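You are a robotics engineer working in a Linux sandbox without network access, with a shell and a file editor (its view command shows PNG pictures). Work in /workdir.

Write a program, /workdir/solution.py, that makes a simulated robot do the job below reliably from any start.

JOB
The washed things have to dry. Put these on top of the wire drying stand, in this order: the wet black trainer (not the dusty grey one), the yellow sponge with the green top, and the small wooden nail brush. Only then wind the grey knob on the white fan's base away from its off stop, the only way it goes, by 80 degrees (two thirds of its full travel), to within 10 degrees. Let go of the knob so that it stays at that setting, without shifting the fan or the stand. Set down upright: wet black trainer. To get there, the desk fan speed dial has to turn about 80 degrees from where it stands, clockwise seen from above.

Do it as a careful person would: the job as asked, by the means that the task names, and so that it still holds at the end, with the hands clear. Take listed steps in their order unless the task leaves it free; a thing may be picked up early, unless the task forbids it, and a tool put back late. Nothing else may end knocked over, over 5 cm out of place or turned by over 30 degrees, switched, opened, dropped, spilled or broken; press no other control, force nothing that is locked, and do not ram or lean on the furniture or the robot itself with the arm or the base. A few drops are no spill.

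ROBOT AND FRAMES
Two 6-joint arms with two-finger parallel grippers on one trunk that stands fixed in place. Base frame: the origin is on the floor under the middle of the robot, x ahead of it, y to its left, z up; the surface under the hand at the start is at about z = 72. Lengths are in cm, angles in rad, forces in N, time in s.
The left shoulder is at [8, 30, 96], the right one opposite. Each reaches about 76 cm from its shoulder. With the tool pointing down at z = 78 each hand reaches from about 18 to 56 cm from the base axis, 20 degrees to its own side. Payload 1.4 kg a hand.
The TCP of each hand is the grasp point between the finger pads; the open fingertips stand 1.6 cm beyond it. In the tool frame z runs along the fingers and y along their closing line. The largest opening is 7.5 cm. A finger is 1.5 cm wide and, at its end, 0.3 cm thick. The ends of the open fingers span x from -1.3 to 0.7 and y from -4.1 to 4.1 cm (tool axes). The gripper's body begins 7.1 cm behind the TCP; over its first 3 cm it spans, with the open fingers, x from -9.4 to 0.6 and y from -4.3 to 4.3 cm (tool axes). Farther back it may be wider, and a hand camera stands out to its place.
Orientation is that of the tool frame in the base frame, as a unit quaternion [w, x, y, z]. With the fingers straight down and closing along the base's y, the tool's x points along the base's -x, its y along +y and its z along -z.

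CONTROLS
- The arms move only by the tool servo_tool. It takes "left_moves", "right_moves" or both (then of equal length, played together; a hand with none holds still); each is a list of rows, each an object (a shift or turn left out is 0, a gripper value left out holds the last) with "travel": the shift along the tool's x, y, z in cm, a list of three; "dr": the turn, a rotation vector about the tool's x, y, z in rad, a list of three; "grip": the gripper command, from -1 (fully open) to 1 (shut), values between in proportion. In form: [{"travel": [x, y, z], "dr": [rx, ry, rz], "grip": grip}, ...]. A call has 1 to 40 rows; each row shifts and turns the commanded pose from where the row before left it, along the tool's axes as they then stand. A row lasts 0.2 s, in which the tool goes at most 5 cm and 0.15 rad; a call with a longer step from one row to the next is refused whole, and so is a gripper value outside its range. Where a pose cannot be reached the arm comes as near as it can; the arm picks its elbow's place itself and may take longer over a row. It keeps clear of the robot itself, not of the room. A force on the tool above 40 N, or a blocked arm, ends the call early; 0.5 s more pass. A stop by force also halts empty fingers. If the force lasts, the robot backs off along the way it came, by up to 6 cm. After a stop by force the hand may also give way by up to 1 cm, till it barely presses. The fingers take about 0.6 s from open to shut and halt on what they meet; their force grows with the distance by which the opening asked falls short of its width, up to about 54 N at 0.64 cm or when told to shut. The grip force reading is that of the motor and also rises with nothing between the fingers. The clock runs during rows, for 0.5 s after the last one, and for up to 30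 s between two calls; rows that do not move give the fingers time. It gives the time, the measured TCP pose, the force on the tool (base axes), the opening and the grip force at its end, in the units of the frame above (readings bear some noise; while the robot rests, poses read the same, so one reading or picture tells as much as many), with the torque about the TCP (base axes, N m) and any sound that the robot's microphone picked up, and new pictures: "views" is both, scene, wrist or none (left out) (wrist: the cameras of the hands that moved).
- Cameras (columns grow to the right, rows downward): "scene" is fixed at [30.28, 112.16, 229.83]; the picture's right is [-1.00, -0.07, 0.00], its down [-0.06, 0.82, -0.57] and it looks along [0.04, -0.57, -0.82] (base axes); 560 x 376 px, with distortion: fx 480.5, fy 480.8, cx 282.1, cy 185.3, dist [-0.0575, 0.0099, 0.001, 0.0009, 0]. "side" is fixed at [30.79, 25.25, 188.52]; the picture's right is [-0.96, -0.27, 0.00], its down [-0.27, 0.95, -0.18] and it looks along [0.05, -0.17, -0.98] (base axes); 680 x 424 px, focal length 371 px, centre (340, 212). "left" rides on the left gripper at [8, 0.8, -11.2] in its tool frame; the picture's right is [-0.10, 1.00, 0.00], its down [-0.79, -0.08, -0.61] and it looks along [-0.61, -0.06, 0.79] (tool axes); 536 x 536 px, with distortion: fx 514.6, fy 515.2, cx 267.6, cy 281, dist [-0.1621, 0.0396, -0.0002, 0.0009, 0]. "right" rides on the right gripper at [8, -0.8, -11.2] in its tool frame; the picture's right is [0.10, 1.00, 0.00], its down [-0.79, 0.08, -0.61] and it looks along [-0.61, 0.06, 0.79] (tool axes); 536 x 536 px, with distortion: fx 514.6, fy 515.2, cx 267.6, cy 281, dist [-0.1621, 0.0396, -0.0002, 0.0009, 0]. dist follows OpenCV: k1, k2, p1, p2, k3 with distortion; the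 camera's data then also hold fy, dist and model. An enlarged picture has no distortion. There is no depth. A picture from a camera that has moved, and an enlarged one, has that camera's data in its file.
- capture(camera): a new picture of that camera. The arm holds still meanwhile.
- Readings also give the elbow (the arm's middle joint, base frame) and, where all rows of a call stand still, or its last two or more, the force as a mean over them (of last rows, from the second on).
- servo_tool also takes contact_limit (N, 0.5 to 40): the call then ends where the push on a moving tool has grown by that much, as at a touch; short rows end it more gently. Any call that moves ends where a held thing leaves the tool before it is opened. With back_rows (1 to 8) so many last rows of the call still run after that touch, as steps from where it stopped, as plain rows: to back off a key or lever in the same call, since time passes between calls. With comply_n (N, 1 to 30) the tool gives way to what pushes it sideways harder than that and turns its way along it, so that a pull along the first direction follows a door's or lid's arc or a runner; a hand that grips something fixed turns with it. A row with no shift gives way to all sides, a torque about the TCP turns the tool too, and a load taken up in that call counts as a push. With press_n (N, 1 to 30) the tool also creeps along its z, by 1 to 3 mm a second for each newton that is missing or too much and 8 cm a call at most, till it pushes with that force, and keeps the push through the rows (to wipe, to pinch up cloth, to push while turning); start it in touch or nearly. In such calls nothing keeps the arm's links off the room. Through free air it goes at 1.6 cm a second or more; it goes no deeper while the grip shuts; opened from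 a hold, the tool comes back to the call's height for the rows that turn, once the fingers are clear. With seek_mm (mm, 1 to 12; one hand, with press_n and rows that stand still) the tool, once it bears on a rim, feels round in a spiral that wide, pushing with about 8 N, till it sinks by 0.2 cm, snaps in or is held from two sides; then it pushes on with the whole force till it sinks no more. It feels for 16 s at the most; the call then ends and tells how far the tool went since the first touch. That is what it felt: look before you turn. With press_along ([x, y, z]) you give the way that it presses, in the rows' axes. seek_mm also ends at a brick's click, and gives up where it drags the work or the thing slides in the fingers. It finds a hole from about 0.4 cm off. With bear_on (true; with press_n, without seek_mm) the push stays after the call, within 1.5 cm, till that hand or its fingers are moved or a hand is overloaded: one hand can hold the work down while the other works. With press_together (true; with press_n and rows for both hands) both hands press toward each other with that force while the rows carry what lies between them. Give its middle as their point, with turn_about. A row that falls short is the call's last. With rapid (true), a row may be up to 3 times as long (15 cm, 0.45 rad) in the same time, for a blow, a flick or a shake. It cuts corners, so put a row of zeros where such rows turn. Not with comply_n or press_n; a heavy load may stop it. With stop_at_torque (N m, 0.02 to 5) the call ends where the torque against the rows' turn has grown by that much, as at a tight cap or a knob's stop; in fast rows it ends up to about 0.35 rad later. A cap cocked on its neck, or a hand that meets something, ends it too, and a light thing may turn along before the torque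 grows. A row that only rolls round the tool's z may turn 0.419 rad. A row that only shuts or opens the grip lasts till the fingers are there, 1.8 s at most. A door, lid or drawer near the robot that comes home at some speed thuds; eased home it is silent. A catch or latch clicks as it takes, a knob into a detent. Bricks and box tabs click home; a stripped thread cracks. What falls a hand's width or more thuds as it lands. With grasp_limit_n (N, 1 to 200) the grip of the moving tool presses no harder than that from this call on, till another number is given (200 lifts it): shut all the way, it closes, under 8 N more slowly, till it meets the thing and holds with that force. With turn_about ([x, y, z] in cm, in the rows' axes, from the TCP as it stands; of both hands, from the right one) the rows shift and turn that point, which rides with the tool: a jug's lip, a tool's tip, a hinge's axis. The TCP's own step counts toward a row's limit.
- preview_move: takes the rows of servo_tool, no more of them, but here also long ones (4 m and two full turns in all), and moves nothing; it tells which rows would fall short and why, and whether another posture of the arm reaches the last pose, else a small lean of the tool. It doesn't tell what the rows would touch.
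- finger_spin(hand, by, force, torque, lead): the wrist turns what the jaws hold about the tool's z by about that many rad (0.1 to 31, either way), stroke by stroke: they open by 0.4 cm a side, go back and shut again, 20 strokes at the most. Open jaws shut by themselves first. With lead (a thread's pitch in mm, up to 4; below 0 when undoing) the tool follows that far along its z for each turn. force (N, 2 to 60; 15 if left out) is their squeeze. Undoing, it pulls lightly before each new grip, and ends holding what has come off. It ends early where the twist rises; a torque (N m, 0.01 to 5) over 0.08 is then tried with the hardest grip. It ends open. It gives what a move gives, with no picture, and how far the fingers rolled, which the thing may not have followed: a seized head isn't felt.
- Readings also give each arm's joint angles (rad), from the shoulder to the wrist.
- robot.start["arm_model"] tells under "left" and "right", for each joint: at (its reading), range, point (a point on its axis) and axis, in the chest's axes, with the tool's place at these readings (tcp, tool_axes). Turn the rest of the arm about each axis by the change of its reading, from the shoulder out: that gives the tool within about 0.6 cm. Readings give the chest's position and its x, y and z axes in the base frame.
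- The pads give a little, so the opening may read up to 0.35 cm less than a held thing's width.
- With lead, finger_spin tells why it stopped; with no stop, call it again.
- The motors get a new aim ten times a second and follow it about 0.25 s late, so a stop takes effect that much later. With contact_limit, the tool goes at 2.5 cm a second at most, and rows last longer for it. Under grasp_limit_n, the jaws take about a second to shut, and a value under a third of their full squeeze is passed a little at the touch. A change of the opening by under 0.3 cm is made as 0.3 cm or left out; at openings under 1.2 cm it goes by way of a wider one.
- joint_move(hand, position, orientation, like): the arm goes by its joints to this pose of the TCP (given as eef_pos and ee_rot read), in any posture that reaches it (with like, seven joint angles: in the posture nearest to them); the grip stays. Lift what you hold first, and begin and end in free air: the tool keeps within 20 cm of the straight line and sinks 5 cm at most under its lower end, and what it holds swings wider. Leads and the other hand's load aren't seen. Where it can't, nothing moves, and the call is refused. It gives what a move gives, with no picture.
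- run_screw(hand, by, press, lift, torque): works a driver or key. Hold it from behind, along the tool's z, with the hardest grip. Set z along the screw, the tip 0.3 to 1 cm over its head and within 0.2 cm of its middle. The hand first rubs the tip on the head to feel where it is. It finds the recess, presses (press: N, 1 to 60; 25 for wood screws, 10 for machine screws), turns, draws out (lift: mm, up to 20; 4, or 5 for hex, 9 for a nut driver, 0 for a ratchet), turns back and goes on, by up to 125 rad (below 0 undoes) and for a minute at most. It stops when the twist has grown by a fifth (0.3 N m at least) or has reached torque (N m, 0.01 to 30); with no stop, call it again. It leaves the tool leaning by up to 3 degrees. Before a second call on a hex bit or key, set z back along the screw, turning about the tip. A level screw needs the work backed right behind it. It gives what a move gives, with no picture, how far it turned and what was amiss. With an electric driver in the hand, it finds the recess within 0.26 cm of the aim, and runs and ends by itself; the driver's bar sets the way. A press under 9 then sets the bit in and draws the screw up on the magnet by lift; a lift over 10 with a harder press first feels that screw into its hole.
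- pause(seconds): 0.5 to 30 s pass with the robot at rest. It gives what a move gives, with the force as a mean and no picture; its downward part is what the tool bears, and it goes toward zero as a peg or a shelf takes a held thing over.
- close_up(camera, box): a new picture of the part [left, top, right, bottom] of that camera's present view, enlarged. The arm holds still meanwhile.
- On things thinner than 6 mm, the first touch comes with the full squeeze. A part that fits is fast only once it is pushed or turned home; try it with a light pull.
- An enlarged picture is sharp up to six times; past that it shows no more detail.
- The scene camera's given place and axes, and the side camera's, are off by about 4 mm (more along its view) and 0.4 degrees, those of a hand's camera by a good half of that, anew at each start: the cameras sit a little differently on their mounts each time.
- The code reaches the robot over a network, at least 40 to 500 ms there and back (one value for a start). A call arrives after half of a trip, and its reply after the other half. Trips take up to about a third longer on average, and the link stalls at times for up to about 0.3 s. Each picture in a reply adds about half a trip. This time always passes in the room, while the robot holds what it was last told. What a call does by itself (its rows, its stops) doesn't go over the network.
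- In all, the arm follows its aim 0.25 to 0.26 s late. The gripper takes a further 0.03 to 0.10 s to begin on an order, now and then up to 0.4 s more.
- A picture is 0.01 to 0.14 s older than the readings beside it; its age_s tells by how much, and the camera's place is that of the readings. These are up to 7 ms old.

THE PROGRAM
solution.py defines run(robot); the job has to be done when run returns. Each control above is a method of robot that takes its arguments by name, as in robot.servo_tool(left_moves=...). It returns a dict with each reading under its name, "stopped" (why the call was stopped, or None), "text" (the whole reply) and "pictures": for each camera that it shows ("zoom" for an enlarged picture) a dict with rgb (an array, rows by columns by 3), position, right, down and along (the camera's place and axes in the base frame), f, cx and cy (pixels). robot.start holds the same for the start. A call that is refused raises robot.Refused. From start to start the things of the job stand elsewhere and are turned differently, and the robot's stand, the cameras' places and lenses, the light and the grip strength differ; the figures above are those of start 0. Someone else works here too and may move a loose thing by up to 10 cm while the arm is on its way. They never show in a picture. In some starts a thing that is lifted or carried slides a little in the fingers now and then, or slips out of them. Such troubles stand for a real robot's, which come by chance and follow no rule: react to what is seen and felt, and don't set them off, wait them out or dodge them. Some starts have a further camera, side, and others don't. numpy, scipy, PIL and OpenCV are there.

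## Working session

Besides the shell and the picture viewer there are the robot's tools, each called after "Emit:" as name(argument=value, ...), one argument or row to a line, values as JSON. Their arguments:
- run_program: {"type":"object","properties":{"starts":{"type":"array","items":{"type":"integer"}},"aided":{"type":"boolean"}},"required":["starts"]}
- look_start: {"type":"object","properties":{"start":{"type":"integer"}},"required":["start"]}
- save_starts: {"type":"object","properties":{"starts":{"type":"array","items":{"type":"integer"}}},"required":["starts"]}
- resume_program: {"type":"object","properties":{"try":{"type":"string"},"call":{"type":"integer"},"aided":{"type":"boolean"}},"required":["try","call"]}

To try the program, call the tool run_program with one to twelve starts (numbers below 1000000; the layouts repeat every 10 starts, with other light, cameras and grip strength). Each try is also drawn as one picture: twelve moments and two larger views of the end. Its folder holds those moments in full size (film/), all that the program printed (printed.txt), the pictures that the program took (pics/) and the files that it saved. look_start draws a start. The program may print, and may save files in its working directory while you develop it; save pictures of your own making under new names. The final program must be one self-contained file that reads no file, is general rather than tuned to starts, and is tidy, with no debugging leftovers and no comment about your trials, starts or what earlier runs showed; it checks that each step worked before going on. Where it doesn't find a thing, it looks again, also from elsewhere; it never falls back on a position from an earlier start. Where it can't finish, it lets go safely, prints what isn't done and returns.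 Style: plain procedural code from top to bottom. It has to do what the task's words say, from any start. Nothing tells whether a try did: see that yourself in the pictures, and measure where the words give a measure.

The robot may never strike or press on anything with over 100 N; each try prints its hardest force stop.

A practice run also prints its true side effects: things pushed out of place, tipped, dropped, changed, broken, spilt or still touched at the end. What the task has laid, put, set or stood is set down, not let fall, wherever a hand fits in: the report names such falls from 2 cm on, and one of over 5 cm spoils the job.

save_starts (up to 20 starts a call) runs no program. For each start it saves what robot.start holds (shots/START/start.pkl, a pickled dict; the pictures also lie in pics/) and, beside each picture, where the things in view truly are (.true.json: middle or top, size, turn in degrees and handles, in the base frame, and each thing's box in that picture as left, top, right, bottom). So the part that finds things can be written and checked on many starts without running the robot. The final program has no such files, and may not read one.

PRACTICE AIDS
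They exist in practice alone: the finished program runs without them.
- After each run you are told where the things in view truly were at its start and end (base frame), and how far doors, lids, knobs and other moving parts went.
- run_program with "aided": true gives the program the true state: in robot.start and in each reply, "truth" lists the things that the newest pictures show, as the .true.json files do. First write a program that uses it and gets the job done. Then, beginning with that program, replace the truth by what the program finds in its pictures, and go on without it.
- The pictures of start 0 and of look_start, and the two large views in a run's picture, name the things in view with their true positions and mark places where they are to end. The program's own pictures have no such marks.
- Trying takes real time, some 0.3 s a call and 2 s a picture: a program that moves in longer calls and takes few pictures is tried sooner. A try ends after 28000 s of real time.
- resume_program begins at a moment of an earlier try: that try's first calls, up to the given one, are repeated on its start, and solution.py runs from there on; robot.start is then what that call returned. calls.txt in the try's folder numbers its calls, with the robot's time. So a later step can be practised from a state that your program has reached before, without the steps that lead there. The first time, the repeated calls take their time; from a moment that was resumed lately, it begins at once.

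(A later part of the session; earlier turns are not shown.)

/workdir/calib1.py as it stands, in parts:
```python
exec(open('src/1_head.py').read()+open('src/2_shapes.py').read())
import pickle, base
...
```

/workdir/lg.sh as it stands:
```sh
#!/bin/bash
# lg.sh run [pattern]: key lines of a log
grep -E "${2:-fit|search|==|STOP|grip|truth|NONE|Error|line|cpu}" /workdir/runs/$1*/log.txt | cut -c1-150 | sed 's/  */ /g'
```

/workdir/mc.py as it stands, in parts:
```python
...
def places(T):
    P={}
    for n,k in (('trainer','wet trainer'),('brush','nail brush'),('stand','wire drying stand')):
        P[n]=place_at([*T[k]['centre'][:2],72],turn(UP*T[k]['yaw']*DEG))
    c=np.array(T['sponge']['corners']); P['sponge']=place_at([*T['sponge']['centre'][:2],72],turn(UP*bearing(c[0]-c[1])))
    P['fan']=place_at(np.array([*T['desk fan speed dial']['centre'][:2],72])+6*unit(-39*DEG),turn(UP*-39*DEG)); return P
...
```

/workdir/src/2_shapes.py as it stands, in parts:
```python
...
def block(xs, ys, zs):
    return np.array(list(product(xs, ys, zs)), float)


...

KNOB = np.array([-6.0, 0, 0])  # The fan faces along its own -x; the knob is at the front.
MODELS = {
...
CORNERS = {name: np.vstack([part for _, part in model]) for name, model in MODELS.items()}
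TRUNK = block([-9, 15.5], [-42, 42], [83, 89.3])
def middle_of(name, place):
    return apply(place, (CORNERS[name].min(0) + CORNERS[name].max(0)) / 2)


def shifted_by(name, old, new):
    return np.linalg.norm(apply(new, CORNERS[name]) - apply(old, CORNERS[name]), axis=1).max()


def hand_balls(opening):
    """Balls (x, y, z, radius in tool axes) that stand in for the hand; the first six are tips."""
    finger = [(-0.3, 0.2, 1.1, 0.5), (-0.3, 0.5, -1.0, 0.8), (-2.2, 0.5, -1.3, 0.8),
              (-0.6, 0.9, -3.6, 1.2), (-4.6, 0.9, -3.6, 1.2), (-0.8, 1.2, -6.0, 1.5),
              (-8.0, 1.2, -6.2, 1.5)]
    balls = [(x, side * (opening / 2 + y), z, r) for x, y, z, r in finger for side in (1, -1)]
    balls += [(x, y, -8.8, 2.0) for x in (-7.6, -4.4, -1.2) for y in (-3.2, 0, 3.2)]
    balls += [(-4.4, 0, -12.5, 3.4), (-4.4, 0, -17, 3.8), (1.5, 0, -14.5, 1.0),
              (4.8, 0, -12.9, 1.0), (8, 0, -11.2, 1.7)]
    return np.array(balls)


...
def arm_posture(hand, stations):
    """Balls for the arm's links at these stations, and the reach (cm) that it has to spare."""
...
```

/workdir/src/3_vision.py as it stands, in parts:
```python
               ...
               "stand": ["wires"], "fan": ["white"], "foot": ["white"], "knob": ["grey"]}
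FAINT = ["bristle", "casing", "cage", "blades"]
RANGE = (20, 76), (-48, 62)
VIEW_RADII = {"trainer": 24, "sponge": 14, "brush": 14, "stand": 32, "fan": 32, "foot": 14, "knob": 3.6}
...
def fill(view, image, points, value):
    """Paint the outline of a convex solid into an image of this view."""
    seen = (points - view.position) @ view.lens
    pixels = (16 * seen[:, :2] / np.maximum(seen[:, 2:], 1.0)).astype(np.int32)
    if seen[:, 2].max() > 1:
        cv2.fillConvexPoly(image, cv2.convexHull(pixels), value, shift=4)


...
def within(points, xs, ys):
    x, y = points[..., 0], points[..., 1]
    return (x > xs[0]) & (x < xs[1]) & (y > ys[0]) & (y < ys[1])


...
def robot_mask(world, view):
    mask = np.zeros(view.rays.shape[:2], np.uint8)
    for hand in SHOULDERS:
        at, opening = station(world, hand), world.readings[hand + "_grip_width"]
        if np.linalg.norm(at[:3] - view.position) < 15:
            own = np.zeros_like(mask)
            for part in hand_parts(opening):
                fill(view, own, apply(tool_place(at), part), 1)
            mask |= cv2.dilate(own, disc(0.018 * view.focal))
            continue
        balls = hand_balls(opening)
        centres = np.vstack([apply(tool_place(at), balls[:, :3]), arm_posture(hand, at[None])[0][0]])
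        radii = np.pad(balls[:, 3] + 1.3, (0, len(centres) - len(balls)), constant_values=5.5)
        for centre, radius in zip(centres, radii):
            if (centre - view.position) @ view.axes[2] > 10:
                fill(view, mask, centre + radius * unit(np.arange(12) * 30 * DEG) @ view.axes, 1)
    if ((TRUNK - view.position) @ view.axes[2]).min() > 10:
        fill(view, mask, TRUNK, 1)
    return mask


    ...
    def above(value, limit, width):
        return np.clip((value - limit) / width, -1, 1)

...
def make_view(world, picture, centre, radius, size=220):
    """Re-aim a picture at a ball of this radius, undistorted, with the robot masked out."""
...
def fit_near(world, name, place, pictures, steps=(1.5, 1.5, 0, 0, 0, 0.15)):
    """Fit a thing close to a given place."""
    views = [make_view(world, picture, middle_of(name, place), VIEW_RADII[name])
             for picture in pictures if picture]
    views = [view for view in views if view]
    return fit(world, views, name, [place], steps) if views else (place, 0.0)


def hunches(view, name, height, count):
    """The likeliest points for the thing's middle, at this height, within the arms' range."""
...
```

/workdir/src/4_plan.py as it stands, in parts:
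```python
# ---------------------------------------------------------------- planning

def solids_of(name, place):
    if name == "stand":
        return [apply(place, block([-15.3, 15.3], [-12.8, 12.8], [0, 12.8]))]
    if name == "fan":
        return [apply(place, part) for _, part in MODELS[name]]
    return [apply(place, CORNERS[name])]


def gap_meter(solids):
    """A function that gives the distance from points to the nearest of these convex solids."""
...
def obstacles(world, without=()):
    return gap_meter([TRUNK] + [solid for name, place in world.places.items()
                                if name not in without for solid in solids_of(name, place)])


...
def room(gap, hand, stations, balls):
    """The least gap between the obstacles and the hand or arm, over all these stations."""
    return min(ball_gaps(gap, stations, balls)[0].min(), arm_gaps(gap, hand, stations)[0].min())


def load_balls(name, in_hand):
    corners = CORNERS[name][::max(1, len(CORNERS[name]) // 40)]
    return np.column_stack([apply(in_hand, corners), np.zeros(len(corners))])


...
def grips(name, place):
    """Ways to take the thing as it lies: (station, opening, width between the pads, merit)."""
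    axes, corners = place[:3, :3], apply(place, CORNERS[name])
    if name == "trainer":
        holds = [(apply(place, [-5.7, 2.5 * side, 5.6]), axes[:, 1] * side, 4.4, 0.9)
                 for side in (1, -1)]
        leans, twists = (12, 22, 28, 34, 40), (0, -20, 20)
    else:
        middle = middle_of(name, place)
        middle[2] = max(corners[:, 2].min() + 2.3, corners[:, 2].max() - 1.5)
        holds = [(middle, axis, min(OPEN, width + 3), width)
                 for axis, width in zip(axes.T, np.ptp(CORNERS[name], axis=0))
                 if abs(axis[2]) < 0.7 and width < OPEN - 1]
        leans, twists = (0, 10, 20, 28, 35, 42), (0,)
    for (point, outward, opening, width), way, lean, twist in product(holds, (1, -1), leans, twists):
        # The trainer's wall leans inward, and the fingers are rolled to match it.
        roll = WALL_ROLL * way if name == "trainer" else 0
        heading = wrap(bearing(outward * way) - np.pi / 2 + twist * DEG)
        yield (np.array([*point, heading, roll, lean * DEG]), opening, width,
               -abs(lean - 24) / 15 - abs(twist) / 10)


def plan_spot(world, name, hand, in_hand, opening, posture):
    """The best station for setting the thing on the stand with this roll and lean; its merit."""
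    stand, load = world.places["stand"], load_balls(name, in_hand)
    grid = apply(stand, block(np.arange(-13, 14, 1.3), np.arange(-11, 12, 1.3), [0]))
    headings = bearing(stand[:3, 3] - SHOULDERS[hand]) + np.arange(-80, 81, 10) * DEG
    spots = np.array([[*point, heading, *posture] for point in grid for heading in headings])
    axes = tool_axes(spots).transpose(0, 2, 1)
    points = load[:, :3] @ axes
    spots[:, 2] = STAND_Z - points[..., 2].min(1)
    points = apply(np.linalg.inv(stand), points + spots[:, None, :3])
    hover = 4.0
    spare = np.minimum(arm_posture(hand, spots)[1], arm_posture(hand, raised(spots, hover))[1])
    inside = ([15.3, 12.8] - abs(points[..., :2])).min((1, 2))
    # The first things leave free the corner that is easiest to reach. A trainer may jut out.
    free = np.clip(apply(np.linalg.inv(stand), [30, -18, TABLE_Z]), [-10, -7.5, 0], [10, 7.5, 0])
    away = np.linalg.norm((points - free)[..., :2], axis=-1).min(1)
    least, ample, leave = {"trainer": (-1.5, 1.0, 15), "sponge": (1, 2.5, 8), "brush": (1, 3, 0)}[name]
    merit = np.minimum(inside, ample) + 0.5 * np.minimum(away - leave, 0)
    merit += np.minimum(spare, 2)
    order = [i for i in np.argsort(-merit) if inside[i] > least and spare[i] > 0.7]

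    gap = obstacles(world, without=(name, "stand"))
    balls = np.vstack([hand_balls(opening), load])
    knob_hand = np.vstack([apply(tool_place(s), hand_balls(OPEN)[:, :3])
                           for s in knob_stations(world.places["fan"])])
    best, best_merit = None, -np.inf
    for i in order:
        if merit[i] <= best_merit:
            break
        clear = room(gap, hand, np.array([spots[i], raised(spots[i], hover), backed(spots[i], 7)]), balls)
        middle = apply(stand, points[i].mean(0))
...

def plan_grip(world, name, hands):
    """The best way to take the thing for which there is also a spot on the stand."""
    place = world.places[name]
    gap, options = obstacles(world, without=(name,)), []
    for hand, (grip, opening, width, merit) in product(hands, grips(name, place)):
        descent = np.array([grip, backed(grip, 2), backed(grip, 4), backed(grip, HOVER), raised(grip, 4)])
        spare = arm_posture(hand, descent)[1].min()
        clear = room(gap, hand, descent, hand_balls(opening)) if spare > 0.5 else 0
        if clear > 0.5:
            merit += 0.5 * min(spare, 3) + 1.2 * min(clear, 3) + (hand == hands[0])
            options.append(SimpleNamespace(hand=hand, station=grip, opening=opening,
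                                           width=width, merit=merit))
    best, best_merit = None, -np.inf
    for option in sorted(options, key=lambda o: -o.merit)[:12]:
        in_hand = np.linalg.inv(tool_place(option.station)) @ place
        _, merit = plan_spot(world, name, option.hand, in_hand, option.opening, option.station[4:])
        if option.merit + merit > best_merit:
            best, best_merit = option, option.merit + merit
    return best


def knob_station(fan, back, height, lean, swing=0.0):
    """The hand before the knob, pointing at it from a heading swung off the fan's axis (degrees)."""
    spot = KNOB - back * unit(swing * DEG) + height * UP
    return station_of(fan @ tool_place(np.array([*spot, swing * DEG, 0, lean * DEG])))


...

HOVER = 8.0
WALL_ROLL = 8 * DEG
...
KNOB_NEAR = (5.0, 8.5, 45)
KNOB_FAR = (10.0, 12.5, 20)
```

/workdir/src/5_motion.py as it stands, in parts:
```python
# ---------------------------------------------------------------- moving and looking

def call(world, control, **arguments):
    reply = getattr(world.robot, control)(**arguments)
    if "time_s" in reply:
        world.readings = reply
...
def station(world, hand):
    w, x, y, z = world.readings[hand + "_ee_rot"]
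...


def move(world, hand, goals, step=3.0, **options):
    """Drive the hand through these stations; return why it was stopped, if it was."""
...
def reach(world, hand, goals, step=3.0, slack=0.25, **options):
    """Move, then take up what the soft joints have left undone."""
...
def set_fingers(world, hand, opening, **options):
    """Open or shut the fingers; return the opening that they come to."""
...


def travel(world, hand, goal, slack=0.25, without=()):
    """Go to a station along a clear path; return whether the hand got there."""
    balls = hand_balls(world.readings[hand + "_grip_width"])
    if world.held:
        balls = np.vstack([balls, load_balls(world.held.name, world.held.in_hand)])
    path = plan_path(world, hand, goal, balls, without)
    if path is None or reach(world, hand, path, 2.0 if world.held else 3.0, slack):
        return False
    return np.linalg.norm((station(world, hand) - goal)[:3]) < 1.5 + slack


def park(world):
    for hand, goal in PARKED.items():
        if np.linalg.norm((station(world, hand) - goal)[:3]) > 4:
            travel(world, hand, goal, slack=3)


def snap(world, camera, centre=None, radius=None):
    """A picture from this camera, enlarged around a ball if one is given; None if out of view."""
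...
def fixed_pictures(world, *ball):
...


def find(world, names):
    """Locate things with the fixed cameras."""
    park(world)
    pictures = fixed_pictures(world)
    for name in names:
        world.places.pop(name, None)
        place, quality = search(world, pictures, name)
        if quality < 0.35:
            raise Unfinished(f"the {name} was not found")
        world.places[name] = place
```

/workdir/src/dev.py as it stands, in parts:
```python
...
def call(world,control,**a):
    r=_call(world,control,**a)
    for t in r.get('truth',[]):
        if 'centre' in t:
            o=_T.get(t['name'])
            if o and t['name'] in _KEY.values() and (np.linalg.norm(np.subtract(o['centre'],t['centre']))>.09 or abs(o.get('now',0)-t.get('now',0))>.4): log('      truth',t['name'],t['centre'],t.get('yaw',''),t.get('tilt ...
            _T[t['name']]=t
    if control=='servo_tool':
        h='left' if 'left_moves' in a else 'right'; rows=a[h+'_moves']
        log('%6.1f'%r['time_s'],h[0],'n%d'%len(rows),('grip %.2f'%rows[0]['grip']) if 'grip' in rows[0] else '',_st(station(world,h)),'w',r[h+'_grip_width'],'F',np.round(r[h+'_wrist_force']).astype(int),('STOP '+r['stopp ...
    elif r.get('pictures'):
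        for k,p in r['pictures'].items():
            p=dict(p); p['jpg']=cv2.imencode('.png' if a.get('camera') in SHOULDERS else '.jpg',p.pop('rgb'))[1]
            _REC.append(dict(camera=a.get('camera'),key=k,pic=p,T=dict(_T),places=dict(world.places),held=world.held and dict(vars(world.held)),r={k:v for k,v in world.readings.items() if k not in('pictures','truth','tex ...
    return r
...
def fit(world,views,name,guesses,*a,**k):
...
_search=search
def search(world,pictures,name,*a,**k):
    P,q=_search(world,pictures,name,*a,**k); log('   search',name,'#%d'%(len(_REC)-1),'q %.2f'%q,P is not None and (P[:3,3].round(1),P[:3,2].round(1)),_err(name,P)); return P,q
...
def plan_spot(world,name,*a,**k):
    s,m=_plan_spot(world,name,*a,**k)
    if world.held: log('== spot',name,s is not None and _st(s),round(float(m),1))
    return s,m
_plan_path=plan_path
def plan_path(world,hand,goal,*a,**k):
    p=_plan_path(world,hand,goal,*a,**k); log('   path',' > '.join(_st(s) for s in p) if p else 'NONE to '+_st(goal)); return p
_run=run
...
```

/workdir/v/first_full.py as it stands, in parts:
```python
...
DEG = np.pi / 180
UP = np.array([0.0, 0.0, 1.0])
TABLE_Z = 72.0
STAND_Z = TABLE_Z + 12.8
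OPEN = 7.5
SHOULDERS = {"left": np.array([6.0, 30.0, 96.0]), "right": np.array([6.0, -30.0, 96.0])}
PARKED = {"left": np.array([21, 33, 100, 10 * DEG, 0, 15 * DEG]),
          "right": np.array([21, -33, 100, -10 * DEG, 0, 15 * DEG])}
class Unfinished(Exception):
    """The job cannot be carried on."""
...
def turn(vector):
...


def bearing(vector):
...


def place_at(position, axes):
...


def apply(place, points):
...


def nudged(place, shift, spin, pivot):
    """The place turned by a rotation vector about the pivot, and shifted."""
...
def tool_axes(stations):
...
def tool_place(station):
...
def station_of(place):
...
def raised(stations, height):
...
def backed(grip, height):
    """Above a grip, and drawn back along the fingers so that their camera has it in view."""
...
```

View /workdir/v/a.png

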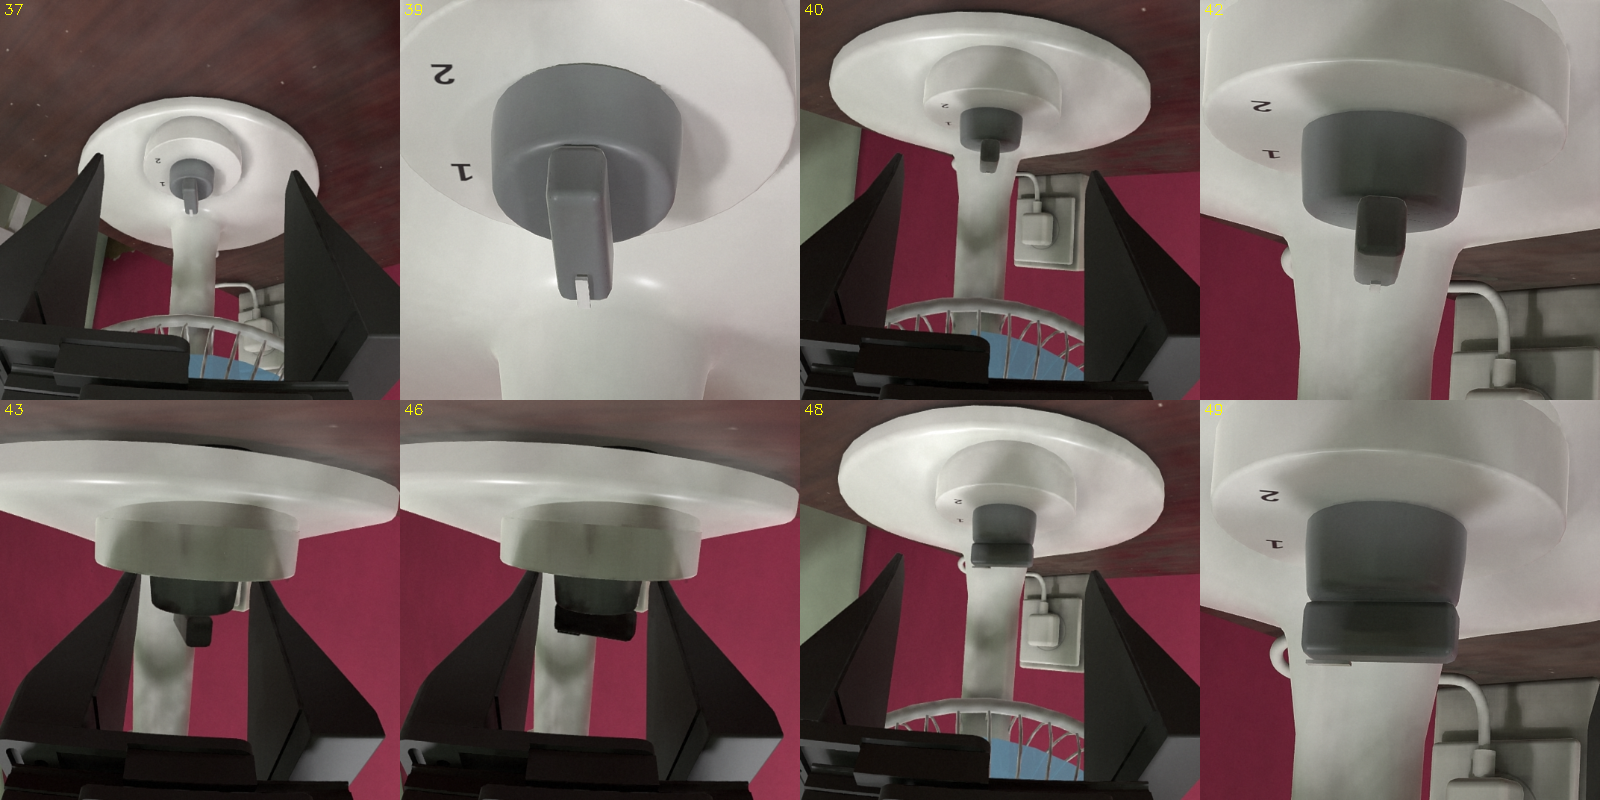

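```bash
cd /workdir && python3 - <<'E'
import re
# ---- vision: resting poses, held thing masked
s=open('src/3_vision.py').read()
s=s.replace('''    if ((TRUNK - view.position) @ view.axes[2]).min() > 10:
''','''    if world.held:
        carried = tool_place(station(world, world.held.hand)) @ world.held.in_hand
        fill(view, mask, apply(carried, 1.2 * CORNERS[world.held.name]), 1)
    if ((TRUNK - view.position) @ view.axes[2]).min() > 10:
''')
a=s.index('def search(')
s=s[:a]+'''def search(world, pictures, name):
    """Look for a thing in these pictures: turned any way, upright or not, on table or stand."""
    wide = []
    for picture in pictures:
        distance = np.linalg.norm(picture["position"] - [48, 0, TABLE_Z])
        wide.append(make_view(world, picture, picture["position"] + distance * picture["along"],
                              distance * min(0.65, picture["cx"] / picture["f"]), 440))
    supports = [TABLE_Z, STAND_Z] if name in world.handled else [TABLE_Z]
    rolls = RESTING_ROLLS[name] if name in world.handled else [0]
    best = (None, 0.0)
    for support in supports:
        points = []
        for view in filter(None, wide):
            for point in hunches(view, name, support + KEY_HEIGHTS[name], 4):
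                if all(np.linalg.norm(point - other) > 4 for other in points):
                    points.append(point)
        for point in points:
            if support == STAND_Z and stand_margin(world, point) < -3:
                continue
            centre = point + UP * 14 * (name == "fan")
            views = [make_view(world, picture, centre, VIEW_RADII[name]) for picture in pictures]
            views = list(filter(None, views))
            for roll in rolls if views else []:
                guesses = [resting(name, [*point[:2], support], heading * DEG, roll * DEG)
                           for heading in HEADINGS[name]]
                place, quality = fit(world, views, name, guesses, [2, 2, 0, 0, 0, 0.3])
                quality -= 0.04 * (roll != 0)
                if quality > best[1] and within(place[:3, 3], *RANGE):
                    best = place, quality
    return best


'''
s=s.replace('''FAINT = [''','''KEY_HEIGHTS = {"trainer": 5, "sponge": 3, "brush": 3, "stand": 12.6, "fan": 1.5}
HEADINGS = {"trainer": range(0, 360, 45), "sponge": range(0, 180, 45), "brush": range(0, 180, 45),
            "stand": range(0, 180, 45), "fan": range(-120, 121, 20)}
RESTING_ROLLS = {"trainer": (0, 100, -100), "sponge": (0, 180, 90, -90), "brush": (0, 180, 90, -90)}
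FAINT = [''')
open('src/3_vision.py','w').write(s)

s=open('src/2_shapes.py').read()
s=s.replace('''def hand_balls(''','''def resting(name, point, heading, roll):
    """The place of a thing that lies on this point, rolled about its long axis."""
    axes = turn(UP * heading) @ turn([roll, 0, 0])
    if not roll:
        return place_at(point, axes)
    corners = CORNERS[name] @ axes.T
    middle = middle_of(name, place_at(0, axes))
    return place_at(point - np.array([*middle[:2], corners[:, 2].min()]), axes)


def stand_margin(world, point):
    """How far inside the edge of the stand's top this point lies, seen from above."""
    return (STAND_HALF - abs(apply(np.linalg.inv(world.places["stand"]), point)[..., :2])).min(-1)


def hand_balls(''')
s=s.replace('''KNOB = np.array(''','''STAND_HALF = np.array([15.3, 12.8])
KNOB = np.array(''')
open('src/2_shapes.py','w').write(s)

s=open('src/4_plan.py').read()
s=s[:s.index('HOVER = 8.0')]
s=s.replace('''# ---------------------------------------------------------------- planning
''','''# ---------------------------------------------------------------- planning

HOVER = 8.0
WALL_ROLL = 8 * DEG
# Hand poses before the knob: distance back from it, height over the table, lean in degrees.
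KNOB_GRIP = (0.8, 4.9, 65)
KNOB_ENTRY = (3.6, 5.6, 63)
KNOB_NEAR = (5.0, 8.5, 45)
KNOB_FAR = (10.0, 12.5, 20)

''')
s=s.replace('''    inside = ([15.3, 12.8] - abs(points[..., :2])).min((1, 2))''','''    inside = (STAND_HALF - abs(points[..., :2])).min((1, 2))''')
s=s.replace('''    merit += np.minimum(spare, 2)
''','''    merit += np.minimum(spare, 2)
    merit += 0.5 * np.minimum(np.ptp(points[..., 0], axis=1) - 6, 0)  # Lie across several wires.
''')
s=s.replace('''        yield (np.array([*point, heading, roll, lean * DEG]), opening, width,
               -abs(lean - 24) / 15 - abs(twist) / 10)
''','''        # Closing fingers that are twisted against the thing turn it into line with them.
        taken = nudged(place, 0, UP * twist * DEG, point)
        yield SimpleNamespace(station=np.array([*point, heading, roll, lean * DEG]), taken=taken,
                              opening=opening, width=width, merit=-abs(lean - 24) / 15 - abs(twist) / 10)
''')
s=s.replace('''"""Ways to take the thing as it lies: (station, opening, width between the pads, merit)."""''','''"""Ways to take the thing as it lies, with the fingers' opening and the width they will hold."""''')
a=s.index('def plan_grip('); b=s.index('def knob_station(')
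s=s[:a]+'''def plan_grip(world, name):
    """The best way to take the thing for which there is also a spot on the stand."""
    gap, options = obstacles(world, without=(name,)), []
    for hand in SHOULDERS:
        for grip in grips(name, world.places[name]):
            descent = np.array([backed(grip.station, height) for height in (0, 2, 4, HOVER)]
                               + [raised(grip.station, 4)])
            spare = arm_posture(hand, descent)[1].min()
            clear = room(gap, hand, descent, hand_balls(grip.opening)) if spare > 0.5 else 0
            if clear > 0.5:
                grip.merit += 0.5 * min(spare, 3) + 1.2 * min(clear, 3)
                grip.hand = hand
                grip.in_hand = np.linalg.inv(tool_place(grip.station)) @ grip.taken
                options.append(grip)
    best, best_merit = None, -np.inf
    for rank, grip in enumerate(sorted(options, key=lambda option: -option.merit)):
        if best and rank >= 12:
            break
        merit = grip.merit + plan_spot(world, name, grip)[1]
        if merit > best_merit:
            best, best_merit = grip, merit
    return best


def plan_outlook(world, point):
    """A hand and a station from which its camera has this point well in view."""
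    gap, best, best_merit = obstacles(world), None, -np.inf
    for hand, lean, distance, swing in product(SHOULDERS, (-15, 0, 15, 30), (44, 38, 32), (0, -30, 30)):
        at = np.array([0, 0, 0, bearing(point - SHOULDERS[hand]) + swing * DEG, 0, lean * DEG])
        at[:3] = point - apply(tool_place(at), HAND_CAMERA + distance * CLEAR_SIGHT)
        merit = distance / 4 - lean / 15 - abs(swing) / 30
        if (merit > best_merit and at[0] < 42 and at[2] > STAND_Z + 6
                and arm_posture(hand, at[None])[1] > 1 and room(gap, hand, at[None], hand_balls(OPEN)) > 3):
            best, best_merit = (hand, at), merit
    return best


'''+s[b:]
s=s.replace('''def plan_spot(world, name, hand, in_hand, opening, posture):
    """The best station for setting the thing on the stand with this roll and lean; its merit."""
    stand, load = world.places["stand"], load_balls(name, in_hand)
''','''def plan_spot(world, name, grip):
    """The best station for setting the thing on the stand from this grip, and its merit."""
    hand, stand, load = grip.hand, world.places["stand"], load_balls(name, grip.in_hand)
''').replace('heading, *posture]','heading, *grip.station[4:]]').replace('hand_balls(opening), load]','hand_balls(grip.opening), load]')
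s=s.replace('''KNOB_FAR = (10.0, 12.5, 20)
''','''KNOB_FAR = (10.0, 12.5, 20)
# In tool axes: a hand's camera, and the direction in which the fingers hide least from it.
HAND_CAMERA = np.array([8.0, 0, -11.2])
CLEAR_SIGHT = np.array([-0.47, 0, 0.88])
''')
open('src/4_plan.py','w').write(s)

s=open('src/5_motion.py').read()
s=s[:s.index('def find(')]+'''def outlooks(world, near, fixed):
    """Pictures from the fixed cameras, then from the hands all over the table, nearest first."""
    park(world)
    if fixed:
        yield fixed_pictures(world)
    points = sorted(block([31, 50], [-32, -11, 11, 33], [TABLE_Z]),
                    key=lambda point: np.linalg.norm(point - near))
    for point in [near, *points]:
        hand, at = plan_outlook(world, point) or (None, None)
        if hand:
            park(world, but=hand)
            set_fingers(world, hand, OPEN)
            if travel(world, hand, at, slack=3):
                yield [snap(world, hand)]


def find(world, names, fixed=True):
    """Locate these things anew, looking from one place after another till each is seen well."""
    known = [middle_of(name, world.places[name]) for name in names if name in world.places]
    qualities = dict.fromkeys(names, FAIR)
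    for pictures in outlooks(world, known[0] if known else np.array([35, -15, TABLE_Z]), fixed):
        for name in names:
            if qualities[name] < GOOD:
                place, quality = search(world, pictures, name)
                if quality > qualities[name]:
                    world.places[name], qualities[name] = place, quality
        if min(qualities.values()) >= GOOD:
            break
    park(world)
    for name in names:
        if qualities[name] == FAIR:
            raise Unfinished(f"the {name} was not found")


def look_again(world, name, pictures=None):
    """Fit a thing near its last place; if it is seen, note it and return how far off it was."""
    old = world.places[name]
    if pictures is None:
        pictures = fixed_pictures(world, middle_of(name, old), VIEW_RADII[name])
    place, quality = fit_near(world, name, old, pictures)
    if quality < FAIR:
        return np.inf
    world.places[name] = place
    return shifted_by(name, old, place)


'''
s=s.replace('''def park(world):
    for hand, goal in PARKED.items():
        if np.linalg.norm(''','''def park(world, but=None):
    for hand, goal in PARKED.items():
        if hand != but and np.linalg.norm(''')
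s=s.replace('''def travel(''','''def press_down(world, hand, seconds):
    """Let the hand sink till it, or what it holds, bears lightly on something."""
    down = (-UP @ tool_axes(station(world, hand))).tolist()
    rows = [{"travel": [0, 0, 0]}] * round(5 * seconds)
    return call(world, "servo_tool", **{hand + "_moves": rows}, press_n=3, press_along=down)["stopped"]


def travel(''')
s=s.replace('''# ---------------------------------------------------------------- moving and looking
''','''# ---------------------------------------------------------------- moving and looking

FAIR, GOOD = 0.35, 0.5  # Qualities of a fit: enough to go by, and enough to stop searching.

''')
open('src/5_motion.py','w').write(s)
E
cat > src/6_job.py <<'E'
# ---------------------------------------------------------------- the three things

SQUEEZE = {"trainer": 200, "sponge": 8, "brush": 25}


def withdraw(world, hand):
    at = station(world, hand)
    move(world, hand, [backed(at, 2), backed(at, HOVER)], 1.2)


def still_held(world):
    """Whether the thing is still between the fingers; if it is gone, note where it was lost."""
    held = world.held
    if world.readings[held.hand + "_grip_width"] > 0.4 * held.width:
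        return True
    world.places[held.name] = tool_place(station(world, held.hand)) @ held.in_hand
    world.places[held.name][2, 3] = TABLE_Z
    world.held = None
    return False


def come_down(world, name, grip):
    """Bring the open fingers round the thing in steps, looking at each; return the station."""
    hand, target = grip.hand, grip.station
    on_thing = np.linalg.inv(world.places[name]) @ tool_place(target)
    set_fingers(world, hand, OPEN)
    if not travel(world, hand, backed(target, HOVER), slack=0.6):
        return None
    for height, allowed in ((4.0, 5.0), (0.0, 2.5)):
        if look_again(world, name, [snap(world, hand)]) > allowed:
            return None
        target = station_of(world.places[name] @ on_thing)
        if height == 0:
            reach(world, hand, [backed(target, 4)], 1.0, slack=0.3)
            set_fingers(world, hand, grip.opening)
        reach(world, hand, [backed(target, height)], 1.0, 0.3 + height / 10, contact_limit=14)
        if np.linalg.norm((station(world, hand) - backed(target, height))[:3]) > 1.2:
            return None
    place = world.places[name]
    moved = look_again(world, name, [snap(world, hand)])
    world.places[name] = place
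    return target if moved < 2.5 else None


def pick_up(world, name, grip):
    """Take the thing and lift it a little; return whether it is held."""
    hand = grip.hand
    target = come_down(world, name, grip)
    if target is not None:
        world.handled.add(name)
        width = set_fingers(world, hand, 0, grasp_limit_n=min(20, SQUEEZE[name]))
        if SQUEEZE[name] > 20:
            width = set_fingers(world, hand, 0, grasp_limit_n=SQUEEZE[name])
        if 0.6 * grip.width < width < grip.width + 0.9:
            grip.name, grip.width, world.held = name, width, grip
            del world.places[name]
            reach(world, hand, [raised(target, 4)], 1.0, slack=0.8)
            if still_held(world):
                return True
        set_fingers(world, hand, grip.opening)
    withdraw(world, hand)
    return False


def let_go(world):
    held = world.held
    world.places[held.name] = tool_place(station(world, held.hand)) @ held.in_hand
    set_fingers(world, held.hand, held.opening)
    world.held = None
    withdraw(world, held.hand)


def set_on_stand(world):
    """Carry the held thing over the stand and set it down; return whether that was done."""
    held = world.held
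    name, hand = held.name, held.hand
    for _ in range(4):
        spot, _ = plan_spot(world, name, held)
        if spot is None:
            raise Unfinished(f"there is no room for the {name}")
        arrived = travel(world, hand, raised(spot, 3.5), slack=0.6)
        if not still_held(world):
            return False
        moved = look_again(world, "stand")
        if moved == np.inf:
            place, quality = search(world, fixed_pictures(world), "stand")
            if quality > GOOD:
                moved, world.places["stand"] = shifted_by("stand", world.places["stand"], place), place
        if not arrived or 2 < moved < np.inf:
            continue
        press_down(world, hand, 3.6)
        if not still_held(world):
            return False
        if abs(station(world, hand)[2] - spot[2]) < 2.5:
            let_go(world)
            world.places[name] = tool_place(spot) @ held.in_hand
            return True
        move(world, hand, [raised(spot, 5)], 1.0)
    raise Unfinished(f"the {name} could not be brought over the stand")


def is_on_stand(world, name):
    place = world.places[name]
    middle = middle_of(name, place)
    return (middle[2] > STAND_Z and stand_margin(world, middle) > 2
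            and (name != "trainer" or place[2, 2] > 0.9))


def put_on_stand(world, name):
    """Go on till the thing has been set down on the stand and is seen to lie there."""
    misses = 0
    for _ in range(8):
        grip = plan_grip(world, name)
        if grip is None:
            raise Unfinished(f"the {name} cannot be reached")
        if pick_up(world, name, grip) and set_on_stand(world):
            park(world)
            if look_again(world, name) > 5:
                find(world, [name])
            if is_on_stand(world, name):
                return
        else:
            misses += 1
            find(world, [name], fixed=misses % 3 != 0)
    raise Unfinished(f"the {name} did not stay in the hand or on the stand")


# ---------------------------------------------------------------- the knob

def look_at_fan(world, outlook):
    """Go to an outlook before the knob and fit the fan's foot; return how far off it was."""
    fan = world.places["fan"]
    if not travel(world, "right", knob_station(fan, *outlook), slack=0.6):
        raise Unfinished("the knob cannot be reached")
    place, quality = fit_near(world, "foot", fan, [snap(world, "right")], (1, 1, 1.5, 0.04, 0.04, 0.1))
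    if quality < GOOD:
        return np.inf
    world.places["fan"] = place
    return np.linalg.norm(apply(place, KNOB) - apply(fan, KNOB))


def read_knob(world, expected):
    """The knob's angle in degrees, clockwise from pointing at the fan's stem."""
    for _ in range(4):
        moved = look_at_fan(world, KNOB_FAR)
        if moved == np.inf:
            find(world, ["fan"])
        if moved > 2.5:
            continue
        fan = world.places["fan"]
        guesses = [fan @ place_at(KNOB, turn(-UP * (expected + off) * DEG)) for off in (0, -25, 25, -50)]
        centre = middle_of("knob", guesses[0])
        view = make_view(world, snap(world, "right", centre, 4), centre, VIEW_RADII["knob"])
        knob, quality = fit(world, [view], "knob", guesses, (0.3, 0.3, 0.6, 0, 0, 0.2))
        if quality > GOOD:
            return -bearing((np.linalg.inv(fan) @ knob)[:3, 0]) / DEG
    raise Unfinished("the knob's setting cannot be seen")


def wind_knob(world, by):
    """Turn the knob clockwise by about so many degrees.

    The fan's cage hangs over the knob, so the hand comes in low and turns it in short strokes.
    """
    hand, opening = "right", 4.4
    look_at_fan(world, KNOB_NEAR)
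    fan, gap = world.places["fan"], obstacles(world, without=("fan",))

    def clearance(swing):
        stations = np.array([knob_station(fan, *pose, swing) for pose in (KNOB_GRIP, KNOB_ENTRY)])
        return min(2.0, room(gap, hand, stations, hand_balls(opening))) - abs(swing) / 30

    middle = max((0, 4, -4), key=lambda swing: min(clearance(swing - 10), clearance(swing + 10)))
    entry = max((middle, middle + 8, middle - 8), key=clearance)
    strokes = int(np.ceil(abs(by) / 21))
    swings = middle + np.linspace(0.5, -0.5, 5) * by / strokes
    set_fingers(world, hand, opening)
    stopped = reach(world, hand, [knob_station(fan, *KNOB_ENTRY, entry)], 1.5)
    stopped = stopped or move(world, hand, [knob_station(fan, *KNOB_GRIP, entry)], 0.7)
    for _ in range(strokes):
        if stopped or reach(world, hand, [knob_station(fan, *KNOB_GRIP, swings[0])], 0.7, slack=0.2):
            break
        holds_knob = 2.5 < set_fingers(world, hand, 0, grasp_limit_n=7) < 3.7
        if holds_knob:
            stopped = move(world, hand, [knob_station(fan, *KNOB_GRIP, s) for s in swings[1:]], 0.7)
        set_fingers(world, hand, opening)
        if not holds_knob:
            break
    move(world, hand, [knob_station(fan, *KNOB_GRIP, entry), knob_station(fan, *KNOB_ENTRY, entry),
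                       knob_station(fan, *KNOB_NEAR)], 1.2)
    set_fingers(world, hand, OPEN)


def set_knob(world, by):
    set_fingers(world, "right", OPEN)
    angle = read_knob(world, 0)
    goal = angle + by
    for _ in range(5):
        wind_knob(world, goal - angle)
        angle = read_knob(world, goal)
        if abs(goal - angle) < 4:
            return
    raise Unfinished(f"the knob stands {abs(goal - angle):.0f} degrees off its setting")


# ---------------------------------------------------------------- the job

def run(robot):
    world = SimpleNamespace(robot=robot, readings=robot.start, places={}, held=None, handled=set())
    things = ["trainer", "sponge", "brush"]
    to_do = [f"{name} on the stand" for name in things] + ["knob set"]
    try:
        for hand in PARKED:
            move(world, hand, [raised(station(world, hand), 7), PARKED[hand]])
        find(world, ["fan", "stand", *things])
        for name in things:
            put_on_stand(world, name)
            to_do.pop(0)
        set_knob(world, 80)
        print("Done: trainer, sponge and brush are on the stand, and the knob is set.")
    except (Unfinished, robot.Refused) as reason:
        print(f"Not done: {', '.join(to_do)} ({reason}).")
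    if world.held:
        for _ in range(3):
            press_down(world, world.held.hand, 6)
        let_go(world)
    park(world)
E
python3 - <<'E'
s=open('/workdir/src/dev.py').read()
s=s.replace("('grip %.2f'%rows[0]['grip']) if 'grip' in rows[0] else ''","('grip %.2f'%rows[0]['grip']) if 'grip' in rows[0] else 'PRESS' if 'press_n' in a else ''")
open('/workdir/src/dev.py','w').write(s)
E
sed -i 's/grip|truth/grip|PRESS|truth/' lg.sh; ./build.sh dev
```

```text
1157 solution.py
```

Emit:
run_program(
  starts=[0,1,3,5],
  aided=true,
)

```text
start 0: the program ran to its end; ended at 271 s after 150 calls; force stops 0; side effects: none; picture: runs/011_start0/film.png
truly, at the start (base frame, cm): wet trainer middle [39.6, 39.9, 77.5], turned -78.0 degrees; wire drying stand top [57.4, 5.8, 84.8], turned -154.0 degrees; sponge middle [38.1, -32.7, 73.6]; nail brush middle [31.5, 12.0, 73.7], turned 63.0 degrees; desk fan speed dial middle [61.3, -28.2, 76.7], turned to 0.0 degrees (shut 0.0, open 120.0); desk fan vanes middle [63.5, -30.0, 98.5], turned to -0.6 degrees (shut 0.0, open 180.0); desk fan middle [66.7, -32.6, 91.9], turned -129.0 degrees; wire drying stand middle [57.4, 5.8, 78.4], turned -154.0 degrees
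truly, at the end (base frame, cm): wet trainer middle [59.1, 10.5, 90.3], turned -13.0 degrees; wire drying stand top [57.4, 5.8, 84.8], turned -153.0 degrees; sponge middle [53.8, -4.2, 86.4]; nail brush middle [46.3, 5.2, 86.5], turned -82.0 degrees; desk fan speed dial middle [61.4, -28.1, 76.7], turned to 74.4 degrees (shut 0.0, open 120.0); desk fan vanes middle [63.6, -29.9, 98.5], turned to 172974.1 degrees (shut 0.0, open 180.0)
truly, parts that move: desk fan speed dial turns from 0 (shut) to 120 (open) degrees: 0 at the start, 0 to 75 on the way, 74.4 at the end; desk fan vanes turns from 0 (shut) to 180 (open) degrees: -0.6 at the start, -0.6 to 172974 on the way, 172974 at the end
Done: trainer, sponge and brush are on the stand, and the knob is set.

start 1: the program ran to its end; ended at 219 s after 116 calls; force stops 0; side effects: none; picture: runs/011_start1/film.png
truly, at the start (base frame, cm): wet trainer middle [33.0, 32.4, 77.5], turned -66.0 degrees; wire drying stand top [58.2, 3.7, 84.8], turned -93.0 degrees; sponge middle [34.2, -17.0, 73.6]; nail brush middle [38.3, 10.6, 73.7], turned 118.0 degrees; desk fan speed dial middle [61.3, -28.2, 76.7], turned to 0.0 degrees (shut 0.0, open 120.0); desk fan vanes middle [63.5, -30.0, 98.5], turned to -0.6 degrees (shut 0.0, open 180.0); desk fan middle [66.7, -32.6, 91.9], turned -129.0 degrees; wire drying stand middle [58.2, 3.7, 78.4], turned -93.0 degrees
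truly, at the end (base frame, cm): wet trainer middle [33.0, 32.4, 77.5], turned -66.0 degrees; wire drying stand top [58.2, 3.7, 84.8], turned -93.0 degrees; sponge middle [34.2, -17.0, 73.6]; nail brush middle [38.3, 10.6, 73.7], turned 118.0 degrees; desk fan speed dial middle [61.3, -28.2, 76.7], turned to 0.0 degrees (shut 0.0, open 120.0); desk fan vanes middle [63.5, -30.0, 98.5], turned to -0.6 degrees (shut 0.0, open 180.0)
truly, parts that move: desk fan speed dial turns from 0 (shut) to 120 (open) degrees: 0 at the start, 0 to 0 on the way, 0 at the end; desk fan vanes turns from 0 (shut) to 180 (open) degrees: -0.6 at the start, -0.6 to -0.6 on the way, -0.6 at the end
Not done: trainer on the stand, sponge on the stand, brush on the stand, knob set (the trainer did not stay in the hand or on the stand).

start 3: the program ran to its end; ended at 171 s after 74 calls; force stops 0; side effects: none; picture: runs/011_start3/film.png
truly, at the start (base frame, cm): wet trainer middle [49.3, 30.1, 77.5], turned 180.0 degrees; wire drying stand top [58.8, 0.8, 84.8], turned -180.0 degrees; sponge middle [33.5, -22.6, 73.6]; nail brush middle [28.6, 0.5, 73.7], turned 42.0 degrees; desk fan speed dial middle [61.3, -28.2, 76.7], turned to 0.0 degrees (shut 0.0, open 120.0); desk fan vanes middle [63.5, -30.0, 98.5], turned to -0.6 degrees (shut 0.0, open 180.0); desk fan middle [66.7, -32.6, 91.9], turned -129.0 degrees; wire drying stand middle [58.8, 0.8, 78.4], turned -180.0 degrees
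truly, at the end (base frame, cm): wet trainer middle [50.8, 29.3, 77.5], turned -175.0 degrees; wire drying stand top [58.8, 0.8, 84.8], turned -180.0 degrees; sponge middle [33.5, -22.6, 73.6]; nail brush middle [28.6, 0.5, 73.7], turned 42.0 degrees; desk fan speed dial middle [61.3, -28.2, 76.7], turned to 0.0 degrees (shut 0.0, open 120.0); desk fan vanes middle [63.5, -30.0, 98.5], turned to -0.6 degrees (shut 0.0, open 180.0)
truly, parts that move: desk fan speed dial turns from 0 (shut) to 120 (open) degrees: 0 at the start, 0 to 0 on the way, 0 at the end; desk fan vanes turns from 0 (shut) to 180 (open) degrees: -0.6 at the start, -0.6 to -0.6 on the way, -0.6 at the end
Not done: trainer on the stand, sponge on the stand, brush on the stand, knob set (the trainer did not stay in the hand or on the stand).

start 5: the program ran to its end; ended at 210 s after 86 calls; force stops 0; side effects: none; picture: runs/011_start5/film.png
truly, at the start (base frame, cm): wet trainer middle [51.5, 33.1, 77.5], turned -178.0 degrees; wire drying stand top [53.1, 4.3, 84.8], turned -80.0 degrees; sponge middle [38.5, -26.2, 73.6]; nail brush middle [29.2, 6.0, 73.7], turned 65.0 degrees; desk fan speed dial middle [61.3, -28.2, 76.7], turned to 0.0 degrees (shut 0.0, open 120.0); desk fan vanes middle [63.5, -30.0, 98.5], turned to -0.6 degrees (shut 0.0, open 180.0); desk fan middle [66.7, -32.6, 91.9], turned -129.0 degrees; wire drying stand middle [53.1, 4.3, 78.4], turned -80.0 degrees
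truly, at the end (base frame, cm): wet trainer middle [51.5, 33.1, 77.5], turned -178.0 degrees; wire drying stand top [53.1, 4.3, 84.8], turned -80.0 degrees; sponge middle [38.5, -26.2, 73.6]; nail brush middle [29.2, 6.0, 73.7], turned 65.0 degrees; desk fan speed dial middle [61.3, -28.2, 76.7], turned to 0.0 degrees (shut 0.0, open 120.0); desk fan vanes middle [63.5, -30.0, 98.5], turned to -0.6 degrees (shut 0.0, open 180.0)
truly, parts that move: desk fan speed dial turns from 0 (shut) to 120 (open) degrees: 0 at the start, 0 to 0 on the way, 0 at the end; desk fan vanes turns from 0 (shut) to 180 (open) degrees: -0.6 at the start, -0.6 to -0.6 on the way, -0.6 at the end
Not done: trainer on the stand, sponge on the stand, brush on the stand, knob set (the trainer did not stay in the hand or on the stand).
```

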